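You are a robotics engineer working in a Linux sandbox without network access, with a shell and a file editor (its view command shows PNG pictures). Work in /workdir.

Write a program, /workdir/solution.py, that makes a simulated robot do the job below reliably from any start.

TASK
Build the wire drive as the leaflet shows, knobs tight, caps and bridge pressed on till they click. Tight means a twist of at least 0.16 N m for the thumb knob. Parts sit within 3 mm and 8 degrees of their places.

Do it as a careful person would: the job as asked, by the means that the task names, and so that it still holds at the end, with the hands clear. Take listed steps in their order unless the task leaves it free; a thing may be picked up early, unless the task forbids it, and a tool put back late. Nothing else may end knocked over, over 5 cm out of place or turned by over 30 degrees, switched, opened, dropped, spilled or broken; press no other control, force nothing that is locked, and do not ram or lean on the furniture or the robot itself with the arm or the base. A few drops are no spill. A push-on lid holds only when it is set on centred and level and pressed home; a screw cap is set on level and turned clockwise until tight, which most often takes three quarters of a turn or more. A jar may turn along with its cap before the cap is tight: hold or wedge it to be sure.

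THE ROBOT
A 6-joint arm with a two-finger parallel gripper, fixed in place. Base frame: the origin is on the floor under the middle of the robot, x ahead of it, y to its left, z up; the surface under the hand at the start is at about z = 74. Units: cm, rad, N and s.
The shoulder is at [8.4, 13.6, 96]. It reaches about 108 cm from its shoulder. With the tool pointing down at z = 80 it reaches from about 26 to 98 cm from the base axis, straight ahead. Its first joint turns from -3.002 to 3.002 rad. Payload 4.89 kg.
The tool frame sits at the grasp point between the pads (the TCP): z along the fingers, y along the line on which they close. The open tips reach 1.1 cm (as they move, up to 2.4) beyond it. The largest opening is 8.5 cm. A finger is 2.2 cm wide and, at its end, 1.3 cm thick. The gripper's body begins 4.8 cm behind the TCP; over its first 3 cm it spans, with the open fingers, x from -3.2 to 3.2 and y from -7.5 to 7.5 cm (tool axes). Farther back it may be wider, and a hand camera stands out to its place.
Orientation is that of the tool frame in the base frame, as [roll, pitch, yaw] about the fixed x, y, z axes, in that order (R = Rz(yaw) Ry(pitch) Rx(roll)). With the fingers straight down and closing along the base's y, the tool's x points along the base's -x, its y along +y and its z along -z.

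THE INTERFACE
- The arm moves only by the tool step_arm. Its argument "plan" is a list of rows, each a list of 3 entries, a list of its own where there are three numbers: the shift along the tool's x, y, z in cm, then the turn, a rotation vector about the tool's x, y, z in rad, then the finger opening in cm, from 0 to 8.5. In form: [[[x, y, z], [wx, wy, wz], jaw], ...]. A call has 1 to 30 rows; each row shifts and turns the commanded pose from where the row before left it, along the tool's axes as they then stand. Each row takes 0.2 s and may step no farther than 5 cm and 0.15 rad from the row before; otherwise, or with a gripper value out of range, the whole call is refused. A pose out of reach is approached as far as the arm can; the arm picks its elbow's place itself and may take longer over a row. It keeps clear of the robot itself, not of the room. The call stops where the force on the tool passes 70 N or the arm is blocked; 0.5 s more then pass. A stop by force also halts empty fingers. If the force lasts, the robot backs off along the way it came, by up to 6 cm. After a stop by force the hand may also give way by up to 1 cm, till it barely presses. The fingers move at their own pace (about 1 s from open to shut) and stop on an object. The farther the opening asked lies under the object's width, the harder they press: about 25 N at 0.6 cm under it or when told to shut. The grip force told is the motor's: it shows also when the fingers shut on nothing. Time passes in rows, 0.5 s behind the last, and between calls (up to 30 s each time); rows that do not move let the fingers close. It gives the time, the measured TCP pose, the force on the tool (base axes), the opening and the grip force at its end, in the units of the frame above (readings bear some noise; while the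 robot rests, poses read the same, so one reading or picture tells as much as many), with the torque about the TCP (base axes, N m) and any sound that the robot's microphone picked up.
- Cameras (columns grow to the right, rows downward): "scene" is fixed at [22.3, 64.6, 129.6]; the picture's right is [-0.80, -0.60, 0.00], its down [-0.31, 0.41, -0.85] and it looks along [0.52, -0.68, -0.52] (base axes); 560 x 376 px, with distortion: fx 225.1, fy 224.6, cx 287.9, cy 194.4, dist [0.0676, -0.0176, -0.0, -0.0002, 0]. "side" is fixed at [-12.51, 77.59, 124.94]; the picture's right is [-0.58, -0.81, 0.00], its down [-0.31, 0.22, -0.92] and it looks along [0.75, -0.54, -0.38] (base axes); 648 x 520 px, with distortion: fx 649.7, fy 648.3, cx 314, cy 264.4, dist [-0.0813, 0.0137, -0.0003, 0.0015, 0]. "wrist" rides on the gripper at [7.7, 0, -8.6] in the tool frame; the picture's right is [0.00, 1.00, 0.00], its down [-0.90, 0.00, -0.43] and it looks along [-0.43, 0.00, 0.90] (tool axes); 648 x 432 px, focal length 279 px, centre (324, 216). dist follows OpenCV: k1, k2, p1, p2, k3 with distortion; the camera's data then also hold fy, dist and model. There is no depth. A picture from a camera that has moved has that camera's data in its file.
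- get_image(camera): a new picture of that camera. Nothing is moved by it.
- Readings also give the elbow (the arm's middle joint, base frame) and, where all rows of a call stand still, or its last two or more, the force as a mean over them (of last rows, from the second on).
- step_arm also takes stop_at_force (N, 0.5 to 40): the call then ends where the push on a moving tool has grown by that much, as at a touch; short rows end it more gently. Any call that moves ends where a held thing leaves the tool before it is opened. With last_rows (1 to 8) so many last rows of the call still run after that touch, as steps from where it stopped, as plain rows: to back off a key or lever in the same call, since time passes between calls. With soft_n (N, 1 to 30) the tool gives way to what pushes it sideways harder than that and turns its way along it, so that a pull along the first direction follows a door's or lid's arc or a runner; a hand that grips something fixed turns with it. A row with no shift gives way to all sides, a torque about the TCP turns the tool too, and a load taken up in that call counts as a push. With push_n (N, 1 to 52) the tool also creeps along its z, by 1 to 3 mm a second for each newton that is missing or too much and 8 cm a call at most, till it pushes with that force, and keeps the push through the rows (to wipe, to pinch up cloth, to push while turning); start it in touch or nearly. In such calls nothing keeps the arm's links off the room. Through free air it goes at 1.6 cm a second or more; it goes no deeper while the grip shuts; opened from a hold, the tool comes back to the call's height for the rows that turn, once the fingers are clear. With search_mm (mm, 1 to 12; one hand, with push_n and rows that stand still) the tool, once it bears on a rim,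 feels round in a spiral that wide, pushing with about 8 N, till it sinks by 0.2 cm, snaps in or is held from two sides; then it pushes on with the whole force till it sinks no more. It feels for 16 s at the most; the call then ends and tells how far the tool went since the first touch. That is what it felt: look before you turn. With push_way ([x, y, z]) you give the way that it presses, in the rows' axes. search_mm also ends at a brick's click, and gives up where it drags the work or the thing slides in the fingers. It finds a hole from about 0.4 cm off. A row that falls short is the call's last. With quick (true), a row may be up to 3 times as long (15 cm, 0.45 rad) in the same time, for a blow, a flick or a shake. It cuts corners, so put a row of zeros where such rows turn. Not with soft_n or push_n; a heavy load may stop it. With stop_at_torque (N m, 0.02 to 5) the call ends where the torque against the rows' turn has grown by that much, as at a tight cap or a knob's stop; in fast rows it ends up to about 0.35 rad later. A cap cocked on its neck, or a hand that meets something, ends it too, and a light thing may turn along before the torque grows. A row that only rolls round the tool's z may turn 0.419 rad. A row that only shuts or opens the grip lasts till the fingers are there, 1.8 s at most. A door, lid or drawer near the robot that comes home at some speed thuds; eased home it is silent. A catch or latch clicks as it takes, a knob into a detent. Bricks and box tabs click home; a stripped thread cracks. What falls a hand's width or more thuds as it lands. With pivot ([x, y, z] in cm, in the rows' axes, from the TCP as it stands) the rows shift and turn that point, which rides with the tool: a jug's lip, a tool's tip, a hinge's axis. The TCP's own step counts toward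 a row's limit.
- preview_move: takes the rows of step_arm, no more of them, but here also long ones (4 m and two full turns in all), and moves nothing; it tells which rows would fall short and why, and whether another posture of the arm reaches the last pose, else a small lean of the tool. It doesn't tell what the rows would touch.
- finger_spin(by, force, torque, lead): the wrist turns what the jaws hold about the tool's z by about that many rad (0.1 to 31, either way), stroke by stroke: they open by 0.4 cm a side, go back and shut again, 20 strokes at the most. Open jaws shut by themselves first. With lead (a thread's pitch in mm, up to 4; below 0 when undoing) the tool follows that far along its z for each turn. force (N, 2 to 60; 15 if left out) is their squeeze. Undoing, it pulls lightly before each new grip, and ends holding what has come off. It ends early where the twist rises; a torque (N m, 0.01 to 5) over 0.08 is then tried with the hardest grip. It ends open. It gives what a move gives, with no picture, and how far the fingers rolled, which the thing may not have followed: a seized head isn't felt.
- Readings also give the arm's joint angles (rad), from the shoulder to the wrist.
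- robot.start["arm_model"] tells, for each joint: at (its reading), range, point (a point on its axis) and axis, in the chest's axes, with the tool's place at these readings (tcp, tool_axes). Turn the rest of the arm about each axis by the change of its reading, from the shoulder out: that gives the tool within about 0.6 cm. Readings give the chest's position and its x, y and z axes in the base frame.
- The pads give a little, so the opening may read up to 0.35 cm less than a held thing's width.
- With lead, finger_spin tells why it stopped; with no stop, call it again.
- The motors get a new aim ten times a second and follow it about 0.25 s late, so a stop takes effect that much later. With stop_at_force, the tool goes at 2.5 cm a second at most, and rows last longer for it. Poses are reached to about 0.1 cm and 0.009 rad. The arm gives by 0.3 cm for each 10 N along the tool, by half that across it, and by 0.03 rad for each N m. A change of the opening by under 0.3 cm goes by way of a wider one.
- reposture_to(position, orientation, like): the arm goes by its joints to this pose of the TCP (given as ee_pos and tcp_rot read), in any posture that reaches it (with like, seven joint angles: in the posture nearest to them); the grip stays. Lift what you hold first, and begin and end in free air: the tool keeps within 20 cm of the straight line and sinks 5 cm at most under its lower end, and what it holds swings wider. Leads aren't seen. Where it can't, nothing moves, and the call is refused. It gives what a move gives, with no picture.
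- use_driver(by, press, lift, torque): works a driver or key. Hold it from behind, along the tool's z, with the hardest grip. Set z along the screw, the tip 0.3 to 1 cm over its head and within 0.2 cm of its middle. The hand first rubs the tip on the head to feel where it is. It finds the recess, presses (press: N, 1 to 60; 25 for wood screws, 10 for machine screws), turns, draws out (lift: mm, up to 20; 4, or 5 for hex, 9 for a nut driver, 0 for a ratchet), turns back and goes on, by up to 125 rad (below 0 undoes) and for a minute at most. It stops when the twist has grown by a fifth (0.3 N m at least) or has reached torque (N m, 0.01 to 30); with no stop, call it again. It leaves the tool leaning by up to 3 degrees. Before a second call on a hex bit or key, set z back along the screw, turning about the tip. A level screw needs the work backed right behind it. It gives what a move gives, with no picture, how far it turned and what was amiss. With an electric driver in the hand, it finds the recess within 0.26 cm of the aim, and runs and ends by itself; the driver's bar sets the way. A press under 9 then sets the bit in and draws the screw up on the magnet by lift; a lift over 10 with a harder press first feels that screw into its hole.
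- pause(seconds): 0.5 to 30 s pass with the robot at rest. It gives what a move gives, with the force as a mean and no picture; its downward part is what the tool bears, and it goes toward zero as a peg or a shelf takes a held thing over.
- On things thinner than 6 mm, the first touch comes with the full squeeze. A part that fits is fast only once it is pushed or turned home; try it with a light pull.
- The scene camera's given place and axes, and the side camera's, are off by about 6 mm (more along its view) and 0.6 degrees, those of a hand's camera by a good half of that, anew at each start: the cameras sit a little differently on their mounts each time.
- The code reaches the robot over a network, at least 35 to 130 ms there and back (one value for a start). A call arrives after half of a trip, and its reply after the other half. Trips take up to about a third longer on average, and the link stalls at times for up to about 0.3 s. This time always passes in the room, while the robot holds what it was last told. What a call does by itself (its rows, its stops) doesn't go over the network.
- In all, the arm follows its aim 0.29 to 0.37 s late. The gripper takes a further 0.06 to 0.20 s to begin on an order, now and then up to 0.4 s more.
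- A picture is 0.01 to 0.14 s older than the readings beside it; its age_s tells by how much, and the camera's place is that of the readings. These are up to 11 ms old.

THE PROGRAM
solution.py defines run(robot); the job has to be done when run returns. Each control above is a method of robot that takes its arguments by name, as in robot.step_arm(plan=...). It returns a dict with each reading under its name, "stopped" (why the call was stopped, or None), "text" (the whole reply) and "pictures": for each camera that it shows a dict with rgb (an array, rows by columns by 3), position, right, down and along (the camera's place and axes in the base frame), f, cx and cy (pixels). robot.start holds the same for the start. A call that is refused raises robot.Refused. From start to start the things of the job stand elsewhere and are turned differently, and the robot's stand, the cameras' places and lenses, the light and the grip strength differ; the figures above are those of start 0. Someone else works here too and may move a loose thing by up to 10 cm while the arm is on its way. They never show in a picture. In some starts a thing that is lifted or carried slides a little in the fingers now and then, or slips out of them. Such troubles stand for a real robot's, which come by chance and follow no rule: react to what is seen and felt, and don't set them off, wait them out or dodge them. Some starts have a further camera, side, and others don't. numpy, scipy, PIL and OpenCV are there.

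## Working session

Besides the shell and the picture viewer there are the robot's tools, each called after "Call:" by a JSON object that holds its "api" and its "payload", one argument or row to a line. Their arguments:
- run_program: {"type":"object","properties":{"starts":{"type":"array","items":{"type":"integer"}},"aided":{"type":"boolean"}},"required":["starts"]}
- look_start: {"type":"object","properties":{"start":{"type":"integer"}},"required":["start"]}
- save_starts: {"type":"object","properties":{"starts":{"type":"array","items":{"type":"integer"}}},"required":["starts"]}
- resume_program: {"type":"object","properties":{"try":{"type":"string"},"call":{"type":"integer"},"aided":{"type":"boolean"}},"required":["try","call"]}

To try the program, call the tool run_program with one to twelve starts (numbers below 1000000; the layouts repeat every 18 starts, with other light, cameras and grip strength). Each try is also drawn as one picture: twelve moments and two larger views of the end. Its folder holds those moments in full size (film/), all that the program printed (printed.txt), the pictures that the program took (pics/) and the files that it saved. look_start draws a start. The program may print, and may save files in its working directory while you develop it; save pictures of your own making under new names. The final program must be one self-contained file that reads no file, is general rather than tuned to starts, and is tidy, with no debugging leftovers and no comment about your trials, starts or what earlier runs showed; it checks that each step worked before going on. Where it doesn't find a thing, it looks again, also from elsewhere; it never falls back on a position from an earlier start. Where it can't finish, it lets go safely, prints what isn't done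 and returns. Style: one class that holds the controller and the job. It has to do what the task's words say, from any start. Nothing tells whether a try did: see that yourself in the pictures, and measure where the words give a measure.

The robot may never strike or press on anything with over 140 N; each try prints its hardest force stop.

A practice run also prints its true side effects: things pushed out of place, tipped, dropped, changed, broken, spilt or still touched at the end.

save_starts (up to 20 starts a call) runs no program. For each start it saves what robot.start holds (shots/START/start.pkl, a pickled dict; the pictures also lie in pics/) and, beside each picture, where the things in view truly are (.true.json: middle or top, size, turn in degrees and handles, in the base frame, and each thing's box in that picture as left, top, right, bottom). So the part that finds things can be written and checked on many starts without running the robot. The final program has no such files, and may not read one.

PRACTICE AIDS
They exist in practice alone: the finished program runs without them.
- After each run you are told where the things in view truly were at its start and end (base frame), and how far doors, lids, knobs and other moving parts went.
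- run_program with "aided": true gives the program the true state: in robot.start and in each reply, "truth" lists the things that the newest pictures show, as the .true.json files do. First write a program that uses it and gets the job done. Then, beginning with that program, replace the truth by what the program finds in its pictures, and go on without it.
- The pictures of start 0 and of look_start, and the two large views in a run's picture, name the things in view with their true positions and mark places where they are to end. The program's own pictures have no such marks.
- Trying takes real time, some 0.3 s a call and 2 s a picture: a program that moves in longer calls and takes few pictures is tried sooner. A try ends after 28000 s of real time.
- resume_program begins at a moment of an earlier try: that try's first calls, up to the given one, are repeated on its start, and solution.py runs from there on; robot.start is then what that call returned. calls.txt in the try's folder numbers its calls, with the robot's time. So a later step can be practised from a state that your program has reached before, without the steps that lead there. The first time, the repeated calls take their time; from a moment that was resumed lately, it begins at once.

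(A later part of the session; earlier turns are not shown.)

View /workdir/a.png

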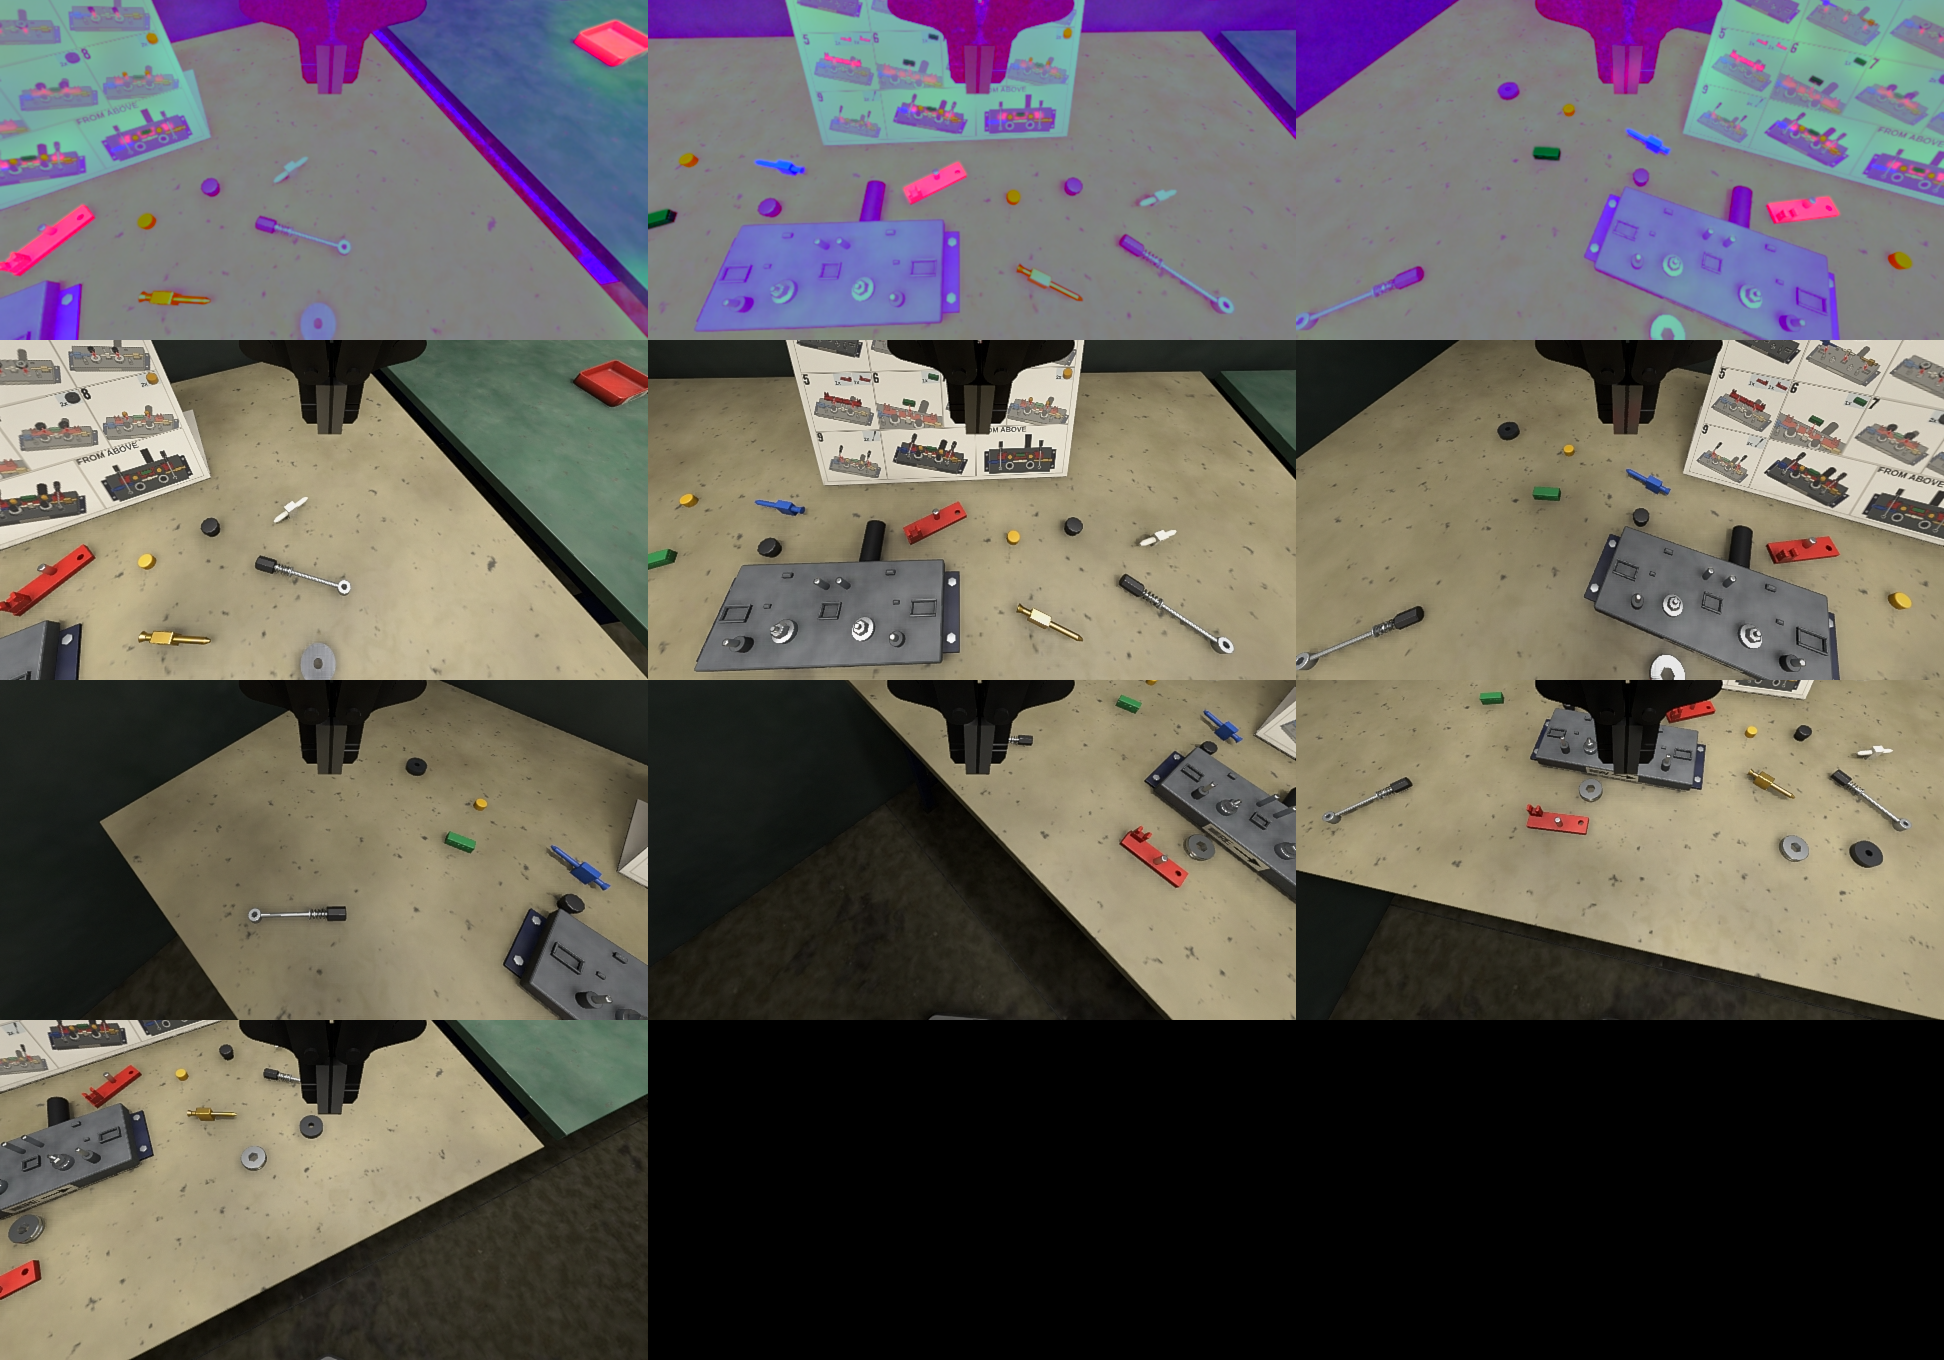

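```bash
cd /workdir; ls; ls dev runs shots | head -100; cat dev/p1_geom.py
```

```text
a.png
b.png
dev
m0.png
m1.png
pics
runs
shots
solution.py
start0
dev:
base0.py
base1.py
cal0.py
core.py
dbg.py
geo.py
mk.sh
p1_geom.py
p2_find.py
p3_motion.py
t1.py
t2.py
t3.py
t4.py
tail_survey.py
truth.py

runs:
002_start0
004_start18
005_start18
006_start12

shots:
0
1
10
108
11
12
13
14
15
16
17
18
2
3
36
4
5
54
6
7
72
8
9
90
"""Builds the four-roll wire drive in the order of its leaflet.

Everything is found with the hand camera by fitting solid models to the edges in its pictures.
Lengths are in cm and poses are 4 x 4 matrices. The housing's frame has its origin in the middle
pocket, x along the wire, y toward the motor and z up. A part's frame has its origin at the foot
of the hole or block by which it is mounted.
"""
from types import SimpleNamespace as Record

import cv2
import numpy as np
from scipy.spatial import ConvexHull
from scipy.spatial.transform import Rotation

PI = np.pi


# ---------------------------------------------------------------- poses

def pose(place=(0, 0, 0), turn=(0, 0, 0)):
    """The pose at a place, turned by a rotation vector or by a yaw."""
    out = np.eye(4)
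    out[:3, :3] = Rotation.from_rotvec((0, 0, turn) if np.isscalar(turn) else turn).as_matrix()
    out[:3, 3] = place
    return out


def inverse(frame):
    out = np.eye(4)
    out[:3, :3] = frame[:3, :3].T
    out[:3, 3] = -frame[:3, :3].T @ frame[:3, 3]
    return out


def apply(frame, points):
    return np.asarray(points, float) @ frame[:3, :3].T + frame[:3, 3]


def shifted(frame, by):
    out = frame.copy()
    out[:3, 3] += by
    return out


def raised(frame, by):
    return shifted(frame, (0, 0, by))


def rotvec(frame):
    return Rotation.from_matrix(frame[:3, :3]).as_rotvec()


def yaw_of(frame):
    return np.arctan2(frame[1, 0], frame[0, 0])


def wrap(angle, period=2 * PI):
    return (angle + period / 2) % period - period / 2


def unit(vectors):
    return vectors / np.maximum(np.linalg.norm(vectors, axis=-1, keepdims=True), 1e-9)


DOWN = pose(turn=(0, PI, 0))


def hand_pose(place, yaw, lean=(0, 0)):
    """The tool pointing down, turned by yaw and then leaned about the base's x and y."""
    return pose(place, (lean[0], lean[1], 0)) @ pose(turn=float(yaw)) @ DOWN


def yaw_and_lean(hand):
    across = np.cross((0, 0, -1), hand[:3, 2])
    lean = unit(across) * np.arctan2(np.linalg.norm(across), -hand[2, 2])
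    return yaw_of(pose(turn=-lean) @ hand @ DOWN), lean[:2]


# ---------------------------------------------------------------- solid models

def block(xs, ys, zs):
    return np.array([(x, y, z) for x in xs for y in ys for z in zs], float)


def ring(radius, z, at=(0, 0), sides=32, phase=0.0):
    angles = phase + np.arange(sides) * 2 * PI / sides
    return np.c_[at[0] + radius * np.cos(angles), at[1] + radius * np.sin(angles), np.full(sides, z)]


def post(profile, at=(0, 0), sides=32, phase=0.0):
    """An upright turned solid; profile lists (z, radius)."""
    return np.vstack([ring(radius, z, at, sides, phase) for z, radius in profile])


def rod(profile, height, sides=24, phase=0.0):
    """A turned solid along x; profile lists (x, radius)."""
    return post(profile, (0, height), sides, phase)[:, [2, 0, 1]]


def edge_samples(start, end, spacing):
    count = max(1, round(np.linalg.norm(end - start) / spacing))
    return start + np.outer((np.arange(count) + 0.5) / count, end - start)


def model(solids, holes=(), spacing=0.2):
    """Convex solids and the upper rims of holes, with points along all of their edges."""
    rows, planes, up = [], [], np.array([0.0, 0, 1])
    for index, corners in enumerate(solids):
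        hull = ConvexHull(corners)
        planes.append(np.unique(hull.equations.round(6), axis=0))
        normals = hull.equations[:, :3]
        for face, neighbours in enumerate(hull.neighbors):
            for opposite, other in enumerate(neighbours):
                bend = normals[face] @ normals[other]
                if other > face and bend < 0.9999:
                    start, end = corners[np.delete(hull.simplices[face], opposite)]
                    rows += [(*point, *unit(end - start), *normals[face], *normals[other], bend < 0.8, index)
                             for point in edge_samples(start, end, spacing)]
    for index, rim in enumerate(holes, len(solids)):
        for start, end in zip(rim, np.roll(rim, 1, axis=0)):
            rows += [(*point, *unit(end - start), *up, *up, True, index)
                     for point in edge_samples(start, end, spacing)]
    rows = np.array(rows, float)
    return Record(solids=solids, holes=holes, planes=planes, corners=np.vstack(solids), points=rows[:, :3],
                  tangents=rows[:, 3:6], normals=rows[:, 6:12].reshape(-1, 2, 3), crease=rows[:, 12] > 0,
                  owner=rows[:, 13].astype(int))


def end_guide():
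    return model([block((-1.2, 1.2), (-0.6, 0.6), (0, 2.6)),
                  rod([(1.2, 0.4), (4.8, 0.4), (5.4, 0.15)], 1.6),
                  rod([(-2.2, 0.4), (-1.2, 0.4)], 1.6),
                  rod([(-2.8, 0.6), (-2.2, 0.4)], 1.6)])


def middle_guide():
    return model([block((-0.8, 0.8), (-0.6, 0.6), (0, 2.6))]
                 + [rod([(side * 0.8, 0.4), (side * 2.6, 0.4), (side * 3.2, 0.15)], 1.6) for side in (-1, 1)])


def red_arm(side):
    def prong(inner, outer):
        return np.vstack([block((inner, outer), (0.05, 1.03), (2.23, 3.0)),
                          block((outer, (inner + outer) / 2), (0.05, 1.03), (3.38,))])

    solids = [block((-1.09, 8.49), (-1.69, 1.09), (0.03, 0.96)),
              post([(0.96, 0.47), (3.03, 0.47), (3.18, 0.32)], (3.2, -0.72), 20),
              block((6.36, 8.24), (0.05, 1.03), (0.96, 2.23)), prong(6.93, 6.36), prong(7.67, 8.24)]
    return model([corners * (side, 1, 1) for corners in solids], [ring(0.44, 0.96, sides=20)])


def tensioner():
    return model([post([(0, 0.8), (1.6, 0.8)]),
                  rod([(0.75, 0.28), (7.35, 0.28)], 0.85),
                  rod([(7.35, 0.7), (7.5, 0.7)], 0.85),
                  rod([(7.5, 0.28), (9.8, 0.28)], 0.85),
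                  rod([(9.8, 0.96), (12.35, 0.96)], 0.85, 8, PI / 8)], [ring(0.4, 1.6, sides=20)])


def pocket(x, half):
    outer = half + 0.27
    return [block((x - outer, x + outer), (side * 0.67, side * 0.93), (0, 0.42)) for side in (-1, 1)] + \
           [block((x + side * half, x + side * outer), (-0.67, 0.67), (0, 0.42)) for side in (-1, 1)]


def housing():
    solids = [block((-13.37, 13.37), (-5.5, 5.85), (-2.55, -0.06))] + pocket(0, 0.85)
    for side in (-1, 1):
        shaft, pivot, anchor = (side * 4.5, -2.11), (side * 1.3, 2.72), (side * 8.6, -3.28)
        solids += pocket(side * 11.26, 1.27) + [
            post([(0, 1.18), (0.96, 1.18)], shaft),
            post([(0.96, 0.79), (1.88, 0.79), (2.05, 0.62)], shaft, 6, PI / 6),
            post([(2.05, 0.3), (2.85, 0.3), (2.96, 0.2)], shaft, 16),
            post([(0, 0.39), (2.82, 0.39), (2.97, 0.25)], pivot, 20),
            post([(0, 0.74), (1.7, 0.74)], anchor, 24),
            post([(1.7, 0.35), (3.45, 0.35), (3.6, 0.22)], anchor, 20),
            block((side * 6.0, side * 7.2), (3.92, 4.52), (0, 0.45)),
            block((side * 7.4, side * 8.2), (0.43, 0.9), (0, 0.33))]
    return model(solids, spacing=0.25)


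HOUSING = housing()
HOUSING_HEIGHT = 3.0
HOUSING_FOOT = model([block((-15.5, 15.5), (-4.6, 4.8), (-3, -2.55)),
                      post([(5.0, 1.4), (12.0, 1.4)], (3.0, -1.5), 16)[:, [0, 2, 1]]], spacing=0.3)
SHAPES = {
    "inlet guide": end_guide(), "middle guide": middle_guide(), "outlet guide": end_guide(),
    "drive roll": model([post([(0, 1.95), (1.2, 1.95)], sides=48)], [ring(0.83, 1.2, sides=6)]),
    "thumb knob": model([post([(0, 1.05), (1.0, 1.05)]), post([(1.0, 1.23), (2.04, 1.23)])]),
    "left red arm": red_arm(-1), "right red arm": red_arm(1),
    "green bridge": model([block((-2.09, 2.09), (-0.79, 0.79), (0.03, 1.66))]),
    "pressure roll": model([post([(0, 2.0), (1.2, 2.0)], sides=48)], [ring(0.52, 1.2, sides=20)]),
    "yellow cap": model([post([(0, 0.94), (1.15, 0.94), (1.29, 0.8)])]),
    "tensioner": tensioner()}


# ---------------------------------------------------------------- pictures

CAMERA = np.array([[0, -0.9027, -0.4303, 7.69], [1, 0, 0, 0], [0, -0.4303, 0.9027, -8.56], [0, 0, 0, 1]])


def finger_reach(opening):
    """How far the finger tips stand beyond the TCP."""
    return np.interp(opening, (0, 1.5, 3, 4.5, 6.5, 8.5), (2.42, 2.45, 2.37, 2.2, 1.77, 1.1))


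def finger_boxes(opening, margin=0.0):
    """The fingers' pads and knuckles as (x, y, z) ranges in the tool frame."""
    half, tip = opening / 2, finger_reach(opening)
    return [((-x - margin, x + margin), sorted((side * (half + inner), side * (half + outer + margin))),
             (tip - back, tip - front + margin))
            for side in (-1, 1)
            for x, inner, outer, front, back in ((1.1, -margin, 0.75, 0, 3.8), (0.8, 0, 1.3, 0.2, 3.8),
                                                 (2.0, -0.3, 1.6, 3.7, 7.5), (1.4, 0, 3.0, 4.3, 7.5))]


def project(view, points):
    local = apply(inverse(view.camera), points)
    return view.centre + view.focal * local[..., :2] / np.maximum(local[..., 2:], 1e-3)


def outline(view, solids, frame, mask, value):
    """Paints the silhouettes of solids into a mask of the picture."""
    for corners in solids:
        pixels = np.clip(project(view, apply(frame, corners)), -2000, 2000).astype(np.float32)
        cv2.fillConvexPoly(mask, (cv2.convexHull(pixels) * 16).astype(np.int32), value, shift=4)
    return mask


def sample(image, pixels, order=cv2.INTER_LINEAR):
    pixels = pixels.astype(np.float32)
    return cv2.remap(image, pixels[..., 0], pixels[..., 1], order)


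def hidden(points, eye, planes, skin=0.03):
    """Which points lie behind or inside one of the convex solids."""
    out = np.zeros(len(points), bool)
    for faces in planes:
        at_point = points @ faces[:, :3].T + faces[:, 3] + skin
        rate = faces[:, :3] @ eye + faces[:, 3] + skin - at_point
        cross = -at_point / np.where(np.abs(rate) < 1e-9, 1e-9, rate)
        out |= np.where(rate < 0, cross, 0).max(1).clip(0) < np.where(rate >= 0, cross, 1).min(1).clip(None, 1)
    return out


def edges_in(view, shape, frame, others, span):
    """The model's edge points that a picture shows, with the edge strength across each of them."""
    eye = apply(inverse(frame), view.camera[:3, 3])
    facing = np.einsum("nkd,nd->nk", shape.normals, eye - shape.points) > 0
    rim = facing[:, 0] != facing[:, 1]
    ids = np.flatnonzero(rim | (shape.crease & facing.any(1)))
    world = apply(frame, shape.points[ids])
    pixels = project(view, world)
    seen = sample(view.free, pixels[None], cv2.INTER_NEAREST)[0] > 0
    seen[seen] = ~hidden(shape.points[ids[seen]], eye, shape.planes)
    for other, where in others:
        if seen.any():
            back = inverse(where)
            seen[seen] = ~hidden(apply(back, world[seen]), apply(back, view.camera[:3, 3]), other.planes, -0.03)
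    along = project(view, world + 0.01 * shape.tangents[ids] @ frame[:3, :3].T) - pixels
    seen &= np.linalg.norm(along, axis=1) * np.linalg.norm(world - view.camera[:3, 3], axis=1) > 0.003 * view.focal
    if seen.sum() < 4:
        return None
    ids, world, pixels, along = ids[seen], world[seen], pixels[seen], unit(along[seen])
    across = along[:, ::-1] * (-1, 1)
    steps = np.arange(-2 * span - 2, 2 * span + 3) / 2
    line = pixels[:, None] + steps[:, None] * across[:, None]
    colours = sum(sample(view.image, line + side * along[:, None], cv2.INTER_CUBIC) for side in (-1, 0, 1)) / 3
    change = np.linalg.norm(colours[:, 3:-1] - colours[:, 1:-3], axis=2)
    level = cv2.blur(colours.max(2), (9, 1))[:, 2:-2]
    slope = np.stack([((project(view, world + 0.01 * axis) - pixels) * across).sum(1) / 0.01 for axis in np.eye(3)], 1)
    return Record(view=view, ids=ids, world=world, pixels=pixels, across=across, slope=slope, rim=rim[ids],
                  change=change, strength=change / (change + 0.1 * level + 4), span=span)


def nearest_edges(edges, width):
    """The offset in pixels from each model point to its likeliest picture edge, and that edge's strength."""
    change = edges.change
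    offsets = np.arange(1, change.shape[1] - 1) / 2 - edges.span
    peak = (change[:, 1:-1] >= change[:, :-2]) & (change[:, 1:-1] > change[:, 2:])
    merit = peak * edges.strength[:, 1:-1] ** 2 * np.exp(-0.5 * (offsets / width) ** 2)
    rows, best = np.arange(len(change)), merit.argmax(1)
    before, top, after = (change[rows, best + k] for k in range(3))
    fine = np.clip((before - after) / np.minimum(2 * (before + after - 2 * top), -1e-6), -0.5, 0.5)
    return offsets[best] + fine / 2, edges.strength[rows, best + 1] * peak[rows, best]


def edge_weights(offset, strength, width):
    return strength ** 2 / (1 + (offset / width) ** 2) ** 2


def leverage(edges, frame):
    """Pixels that each edge point moves for shifts along and turns about a frame's axes."""
    return np.c_[edges.slope @ frame[:3, :3], np.cross(edges.world - frame[:3, 3], edges.slope) @ frame[:3, :3]]


def gather(views, shape, frame, others, span):
    return [edges for edges in (edges_in(view, shape, frame, others, span) for view in views) if edges]


def upright_at(frame, shape):
    return pose(apply(frame, (shape.corners.min(0) + shape.corners.max(0)) / 2))


def nudged(frame, about, step):
    return about @ pose(step[:3], step[3:]) @ inverse(about) @ frame


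def sweep(views, shape, frame, ranges, others=(), about=None, count=11):
    """The pose, within ranges of the six freedoms, at which the model lies on the strongest edges."""
    about = upright_at(frame, shape) if about is None else about
    steps = np.stack(np.meshgrid(*[np.linspace(-size, size, count) if size else [0.0] for size in ranges]), -1)
    steps = steps.reshape(-1, 6)
    merit = np.zeros(len(steps))
    for edges in gather(views, shape, frame, others, 24):
        some = slice(None, None, 1 + len(edges.ids) // 300)
        moves = steps @ leverage(edges, about)[some].T
        blur = max(1.0, 2 * np.abs(moves).max(0).mean() / count)
        strength = cv2.GaussianBlur(edges.strength[some], (0, 1), blur) * np.where(edges.rim[some], 1, 0.5)[:, None]
        columns = np.clip(np.rint(2 * (moves + edges.span)).astype(int), 0, strength.shape[1] - 1)
        merit += strength[np.arange(len(strength)), columns].sum(1)
    return nudged(frame, about, steps[merit.argmax()]) if merit.any() else frame


def refine(views, shape, frame, spread, others=(), about=None, expected=None, widths=(2.0, 1.2, 0.8, 0.6)):
    """Draws the model onto the nearest edges. spread tells how far each freedom may stray from the expected pose."""
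    about = upright_at(frame, shape) if about is None else about
    expected = frame if expected is None else expected
    free = np.flatnonzero(spread)
    stiffness = np.diag(1 / np.array(spread, float)[free] ** 2)
    for width in widths:
        astray = inverse(about) @ frame @ inverse(expected) @ about
        normal, pull = stiffness.copy(), -stiffness @ np.r_[astray[:3, 3], rotvec(astray)][free]
        for edges in gather(views, shape, frame, others, 6):
            offset, strength = nearest_edges(edges, 1.5 * width)
            lever = leverage(edges, about)[:, free]
            weighted = lever.T * edge_weights(offset, strength, width)
            normal += weighted @ lever
            pull += weighted @ offset
        step = np.zeros(6)
        step[free] = np.linalg.solve(normal, pull)
        frame = nudged(frame, about, step)
    return frame


def agreement(views, shape, frame, others=(), owner=None):
    """How well the model's outline and holes lie on picture edges, from 0 to 1."""
    marks = []
    for edges in gather(views, shape, frame, others, 4):
        offset, strength = nearest_edges(edges, 1.5)
        owners = shape.owner[edges.ids]
        counted = edges.rim | (owners >= len(shape.solids)) if owner is None else owners == owner
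        marks += list((np.minimum(1, strength / 0.55) ** 2 * np.exp(-0.5 * (offset / 0.9) ** 2))[counted])
    return np.mean(marks) if len(marks) >= 8 else 0.0


def make_view(picture, mount, opening):
    """A hand camera picture with the tool's pose and a mask of what the gripper leaves free."""
    told = np.eye(4)
    told[:3, :3] = Rotation.from_matrix(np.array([picture[k] for k in ("right", "down", "along")]).T).as_matrix()
    told[:3, 3] = picture["position"]
    view = Record(image=picture["rgb"].astype(np.float32), told=told, camera=told @ mount, focal=picture["f"],
                  centre=np.array([picture["cx"], picture["cy"]]) - 0.5, opening=opening)
    view.free = np.zeros(view.image.shape[:2], np.uint8)
    view.free[4:335, 4:-4] = 1
    margin = 0.06 if np.any(mount != np.eye(4)) else 0.6
    outline(view, [block(*box) for box in finger_boxes(opening, margin)], told @ inverse(CAMERA), view.free, 0)
    return view
```

```bash
cd /workdir/dev; cat p2_find.py; cat p3_motion.py; cat mk.sh; cat tail_survey.py; cat dbg.py; cat truth.py; cat t3.py
```

```text
# ---------------------------------------------------------------- finding things

def ramp(values, low, high):
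    return np.clip((values - low) / (high - low), 0, 1)


def tones(image):
    """Brightness, redness and blueness on a log scale."""
    red, green, blue = np.log(cv2.GaussianBlur(image, (0, 0), 0.7) + 8).transpose(2, 0, 1)
    return np.dstack([(red + 2 * green + blue) / 4, red - green, blue - green])


def bench_tone(views):
    pixels = np.vstack([tones(view.image)[view.free > 0][::17] for view in views])
    return np.median(pixels[pixels[:, 2] < np.median(pixels[:, 2])], axis=0)


def contrast(view, bench):
    """The picture's tones less those of the bare bench round about."""
    tone = tones(view.image)
    bare = (np.abs(tone - bench) < (0.9, 0.08, 0.13)).all(2) & (view.free > 0)
    small = cv2.resize(np.dstack([tone, np.ones(bare.shape)]).astype(np.float32) * bare[..., None], None,
                       fx=0.25, fy=0.25, interpolation=cv2.INTER_AREA)
    small = cv2.GaussianBlur(small, (0, 0), 4) + 0.05 * cv2.GaussianBlur(small, (0, 0), 15)
    ground = (small[..., :3] + 1e-3 * bench) / (small[..., 3:] + 1e-3)
    return tone - cv2.resize(ground.astype(np.float32), bare.shape[::-1])


class Trouble(Exception):
    """A step that did not work out."""


class WireDriveBuilder:
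    """The arm's controller and the job."""

    def __init__(self, robot):
        self.robot = robot
        self.read(robot.start)
        self.aim = self.hand.copy()
        self.jaw = 8.5
        self.mount = np.eye(4)
        self.bench = 74.0
        self.measure_arm(robot.start)
        self.housing = None
        self.leaflet = None
        self.loose = []
        self.mounted = []
        self.held = None

    # ------------------------------------------------------------ the arm

    def measure_arm(self, start):
        """Takes the link lengths from the arm's model."""
        arm = start["arm_model"]
        points, across = np.array(arm["point"]), np.array(arm["axis"][1])
        along_tool = np.array(arm["axis"][6])
        wrist = points[6] + along_tool * ((points[5] - points[6]) @ along_tool)

        def link(a, b):
            return np.linalg.norm(b - a - across * ((b - a) @ across))

        self.arm = Record(base=points[0] + start["chest position"], offset=(wrist - points[0]) @ across,
                          plane=(points[4] - points[0]) @ across, upper=link(points[1], points[3]),
                          fore=link(points[3], points[4]), wrist=link(points[4], wrist),
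                          hand=np.linalg.norm(arm["tcp"] - wrist))

    def posture(self, hand):
        """The arm's first and last joint, its spare reach and the places of its wrist for a pose of the tool."""
        arm, along = self.arm, hand[:3, 2]
        wrist = hand[:3, 3] - arm.hand * along
        x, y, _ = wrist - arm.base
        swing = np.arctan2(y, x) - np.arcsin(min(1, arm.offset / np.hypot(x, y)))
        across = np.array([-np.sin(swing), np.cos(swing), 0])
        ahead = unit(np.cross(along, across))
        knee = wrist - arm.wrist * ahead
        stretch = np.linalg.norm(knee - arm.offset * across - arm.base)
        roll = np.arctan2(np.cross(-ahead, hand[:3, 0]) @ along, -ahead @ hand[:3, 0])
        return Record(swing=swing, roll=roll, spare=min(arm.upper + arm.fore - stretch, stretch - 14),
                      joints=np.array([wrist - 9 * -along, wrist, knee, knee - (arm.offset - arm.plane) * across]))

    def reachable(self, hand, spare=1.0):
        posture = self.posture(hand)
        return posture.spare > spare and abs(posture.roll) < 2.85

    def read(self, reply):
        self.reply = reply
        self.hand = pose(reply["ee_pos"], Rotation.from_euler("xyz", reply["tcp_rot"]).as_rotvec())
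        self.opening = reply["width"]
        return reply

    def send(self, rows, **options):
        """Runs rows and keeps track of the commanded pose, which the arm only approaches."""
        for first in range(0, len(rows), 30):
            self.read(self.robot.step_arm(plan=rows[first:first + 30], **options))
            if self.reply["stopped"]:
                break
        for shift, turn, _ in rows:
            self.aim = self.aim @ pose(shift, turn)
        astray = rotvec(self.hand @ inverse(self.aim))
        self.aim = pose(turn=astray * (0.3 if np.linalg.norm(astray) < 0.009 else 1)) @ self.aim
        self.aim[:3, 3] = self.hand[:3, 3]
        return self.reply

    def coordinates(self, hand):
        """Place, yaw and lean, with the yaw unwound to suit the last joint's range."""
        yaw, lean = yaw_and_lean(hand)
        posture = self.posture(hand)
        near = posture.swing - posture.roll
        return np.r_[hand[:3, 3], near + wrap(yaw - near), lean]

    def rows_through(self, goals, stride):
        rows, last, here = [], self.aim, self.coordinates(self.aim)
        for goal in goals:
            there = self.coordinates(goal)
            way = there - here
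            count = int(max(np.linalg.norm(way[:3]) / stride, (abs(way[3]) + np.linalg.norm(way[4:])) / 0.14)) + 1
            for step in range(1, count + 1):
                point = here + way * step / count
                hand = hand_pose(point[:3], point[3], point[4:])
                change = inverse(last) @ hand
                rows.append([change[:3, 3].tolist(), rotvec(change).tolist(), self.jaw])
                last = hand
            here = there
        return rows

    def still(self, count):
        return [[[0, 0, 0], [0, 0, 0], self.jaw]] * count

    def move(self, *goals, jaw=None, stride=4.8, rest=0, **options):
        if jaw is not None:
            self.jaw = float(np.clip(jaw, 0, 8.5))
        return self.send(self.rows_through(goals, stride) + self.still(rest), **options)

    def picture(self):
        return make_view(self.robot.get_image(camera="wrist")["pictures"]["wrist"], self.mount, self.opening)

    def viewpoint(self, target, distance, yaw, lean=(0, 0), row=130):
        """The pose of the tool that shows a target in the middle of that row of the picture."""
        hand = hand_pose((0, 0, 0), yaw, lean)
        return shifted(hand, np.array(target) - apply(hand @ CAMERA, distance * unit(np.array([0, (row - 216) / 279, 1]))))

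    def survey_poses(self):
        poses = []
        for radius, lean, bearings in ((74, 0.2, (-0.42, -0.03, 0.36, 0.75)), (50, 0.0, (0.85, 0.2, -0.45))):
            for bearing in bearings:
                out = np.array([np.cos(bearing), np.sin(bearing)])
                place = np.r_[self.arm.base[:2] + radius * out, self.bench + 33]
                poses.append(hand_pose(place, bearing, lean * out[::-1] * (1, -1)))
        return poses
#!/bin/bash
# mk.sh tailfile : solution.py = core + dev tail
cd /workdir/dev; cat p[1-8]_*.py > core.py; cat core.py "$@" > ../solution.py

import pickle
def run(robot):
    b=WireDriveBuilder(robot); out=[]
    b.move(raised(b.hand,107-b.hand[2,3]),jaw=0)
    for h in b.survey_poses():
        b.move(h,rest=1); p=b.posture(h)
        print(np.round((inverse(h)@b.hand)[:3,3],2), round(p.swing,2),round(p.roll,2),round(p.spare,1),b.reply['joint angles'][::6],b.reply['stopped'])
        out.append((robot.get_image(camera='wrist')['pictures']['wrist'],b.opening))
    pickle.dump(out,open('survey.pkl','wb'))
import sys,pickle,cv2,numpy as np
sys.path.insert(0,'/workdir/dev')
np.set_printoptions(suppress=True, linewidth=200, precision=3)
def gam(im,g=0.6): return (255*(np.clip(im,0,255)/255.)**g).astype(np.uint8)
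def overlay(G,view,items,size=(480,360),pad=14,others=(),full=False):
    E=[G.edges_in(view,s,f,others,2) for s,f in items]; E=[e for e in E if e]
    P=np.vstack([G.project(view,G.apply(f,s.corners)) for s,f in items])
    lo=np.clip(P.min(0)-pad,0,[600,400]);hi=np.clip(P.max(0)+pad,40,[648,432])
    if full: lo=np.zeros(2);hi=np.array([648,432.])
    k=min(size[0]/(hi-lo)[0],size[1]/(hi-lo)[1]); c=(lo+hi)/2
    M=np.array([[-k,0,size[0]/2+k*c[0]],[0,-k,size[1]/2+k*c[1]]])
    im=cv2.warpAffine(gam(view.image)[:,:,::-1].copy(),M,size,flags=cv2.INTER_CUBIC)
    for e in E:
        for p,r in zip(e.pixels@M[:,:2].T+M[:,2],e.rim):
            cv2.circle(im,(int(p[0]*16),int(p[1]*16)),14,(0,255,0) if r else (255,255,0),-1,cv2.LINE_AA,4)
    return im
def label(im,t):
    cv2.putText(im,t,(3,14),0,0.45,(0,0,0),3); cv2.putText(im,t,(3,14),0,0.45,(255,255,255),1); return im
def sheet(ims,n,name='/workdir/a.png'):
    ims=list(ims)
    while len(ims)%n: ims.append(np.zeros_like(ims[0]))
    cv2.imwrite(name,np.vstack([np.hstack(ims[i:i+n]) for i in range(0,len(ims),n)]))
def solidfit(G,groups,shape):
    """per solid: shifts of the six bounding faces"""
    for k,c in enumerate(list(shape.solids)+list(shape.holes)):
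        lo,hi=c.min(0),c.max(0); A=[];b=[];w=[]
        for views,frame in groups:
            for e in G.gather(views,shape,frame,(),6):
                o,s=G.nearest_edges(e,2.0); m=shape.owner[e.ids]==k
                t=(shape.points[e.ids][m]-lo)/np.maximum(hi-lo,1e-6); sl=e.slope[m]@frame[:3,:3]
                A.append(np.c_[sl*(1-t),sl*t]);b.append(o[m]);w.append(s[m]**2)
        A=np.vstack(A);b=np.concatenate(b);w=np.concatenate(w);x=np.zeros(6)
        for wd in (2,1.2,0.8,0.6,0.5,0.5):
            ww=w/(1+((b-A@x)/wd)**2)**2; x=np.linalg.solve(A.T*ww@A+np.eye(6)*30,A.T*ww@b)
        print(k,len(b),'lo',lo.round(2),'hi',hi.round(2),'-> lo',(lo+x[:3]).round(2),'hi',(hi+x[3:]).round(2))
import json,pickle,numpy as np
def things(i):
    T={}
    for c in ['scene','wrist','side']:
        try: t=json.load(open(f'/workdir/shots/{i%18}/pics/000_{c}.true.json'))
        except: continue
        for th in t['things']: T[(th['name'],tuple(th['centre']))]=th
    return list(T.values())
from t1 import *
def start_pose(t,z=73.95):
    s=G.SHAPES[t['name']]; yaw=np.radians(t['yaw'])+(np.pi/2 if t['name']=='tensioner' else 0)+(np.pi if t['name']=='outlet guide' else 0)
    c=(s.corners.min(0)+s.corners.max(0))/2
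    return G.pose([*t['centre'][:2],z+(0.1 if t['name']=='tensioner' else 0)],float(yaw))@G.pose([-c[0],-c[1],0])
if __name__=='__main__':
  H=G.pose([61.78,20,76.95],-np.pi/2); Hs=G.model([G.block((-13.4,13.4),(-5.5,5.8),(-3,0))])
  groups={};ims=[]
  for t in truth.things(0):
    s=G.SHAPES[t['name']];F=start_pose(t)
    c=np.array(t['centre'])
    views=[w for w in W if np.linalg.norm(w.camera[:3,3]-c)<24 and (lambda p:30<p[0]<620 and 20<p[1]<260)(G.project(w,c))]
    if len(views)<2: continue
    F0=F
    F=G.sweep(views,s,F,[0.2,0.2,0,0,0,0.52 if 'drive' in t['name'] else 0.03])
    F=G.refine(views,s,F,[1,1,0,0,0,0.1] if t['name']!='tensioner' else [1,1,0.3,0.1,0.1,0.1],others=[(Hs,H)])
    D=G.inverse(F0)@F
    print(t['name'],len(views),D[:3,3].round(2),G.rotvec(D).round(3),G.agreement(views,s,F).round(2))
    groups.setdefault(t['name'],[]).append((views,F))
    views.sort(key=lambda w:np.linalg.norm(w.camera[:3,3]-c))
    if len(groups[t['name']])==1: ims+=[overlay(G,views[k],[(s,F)],(400,260),8) for k in (0,1)]
  for n,g in groups.items():
    if n in('outlet guide',): continue
    print(n); solidfit(G,g,G.SHAPES[n])
  sheet(ims,4)
```

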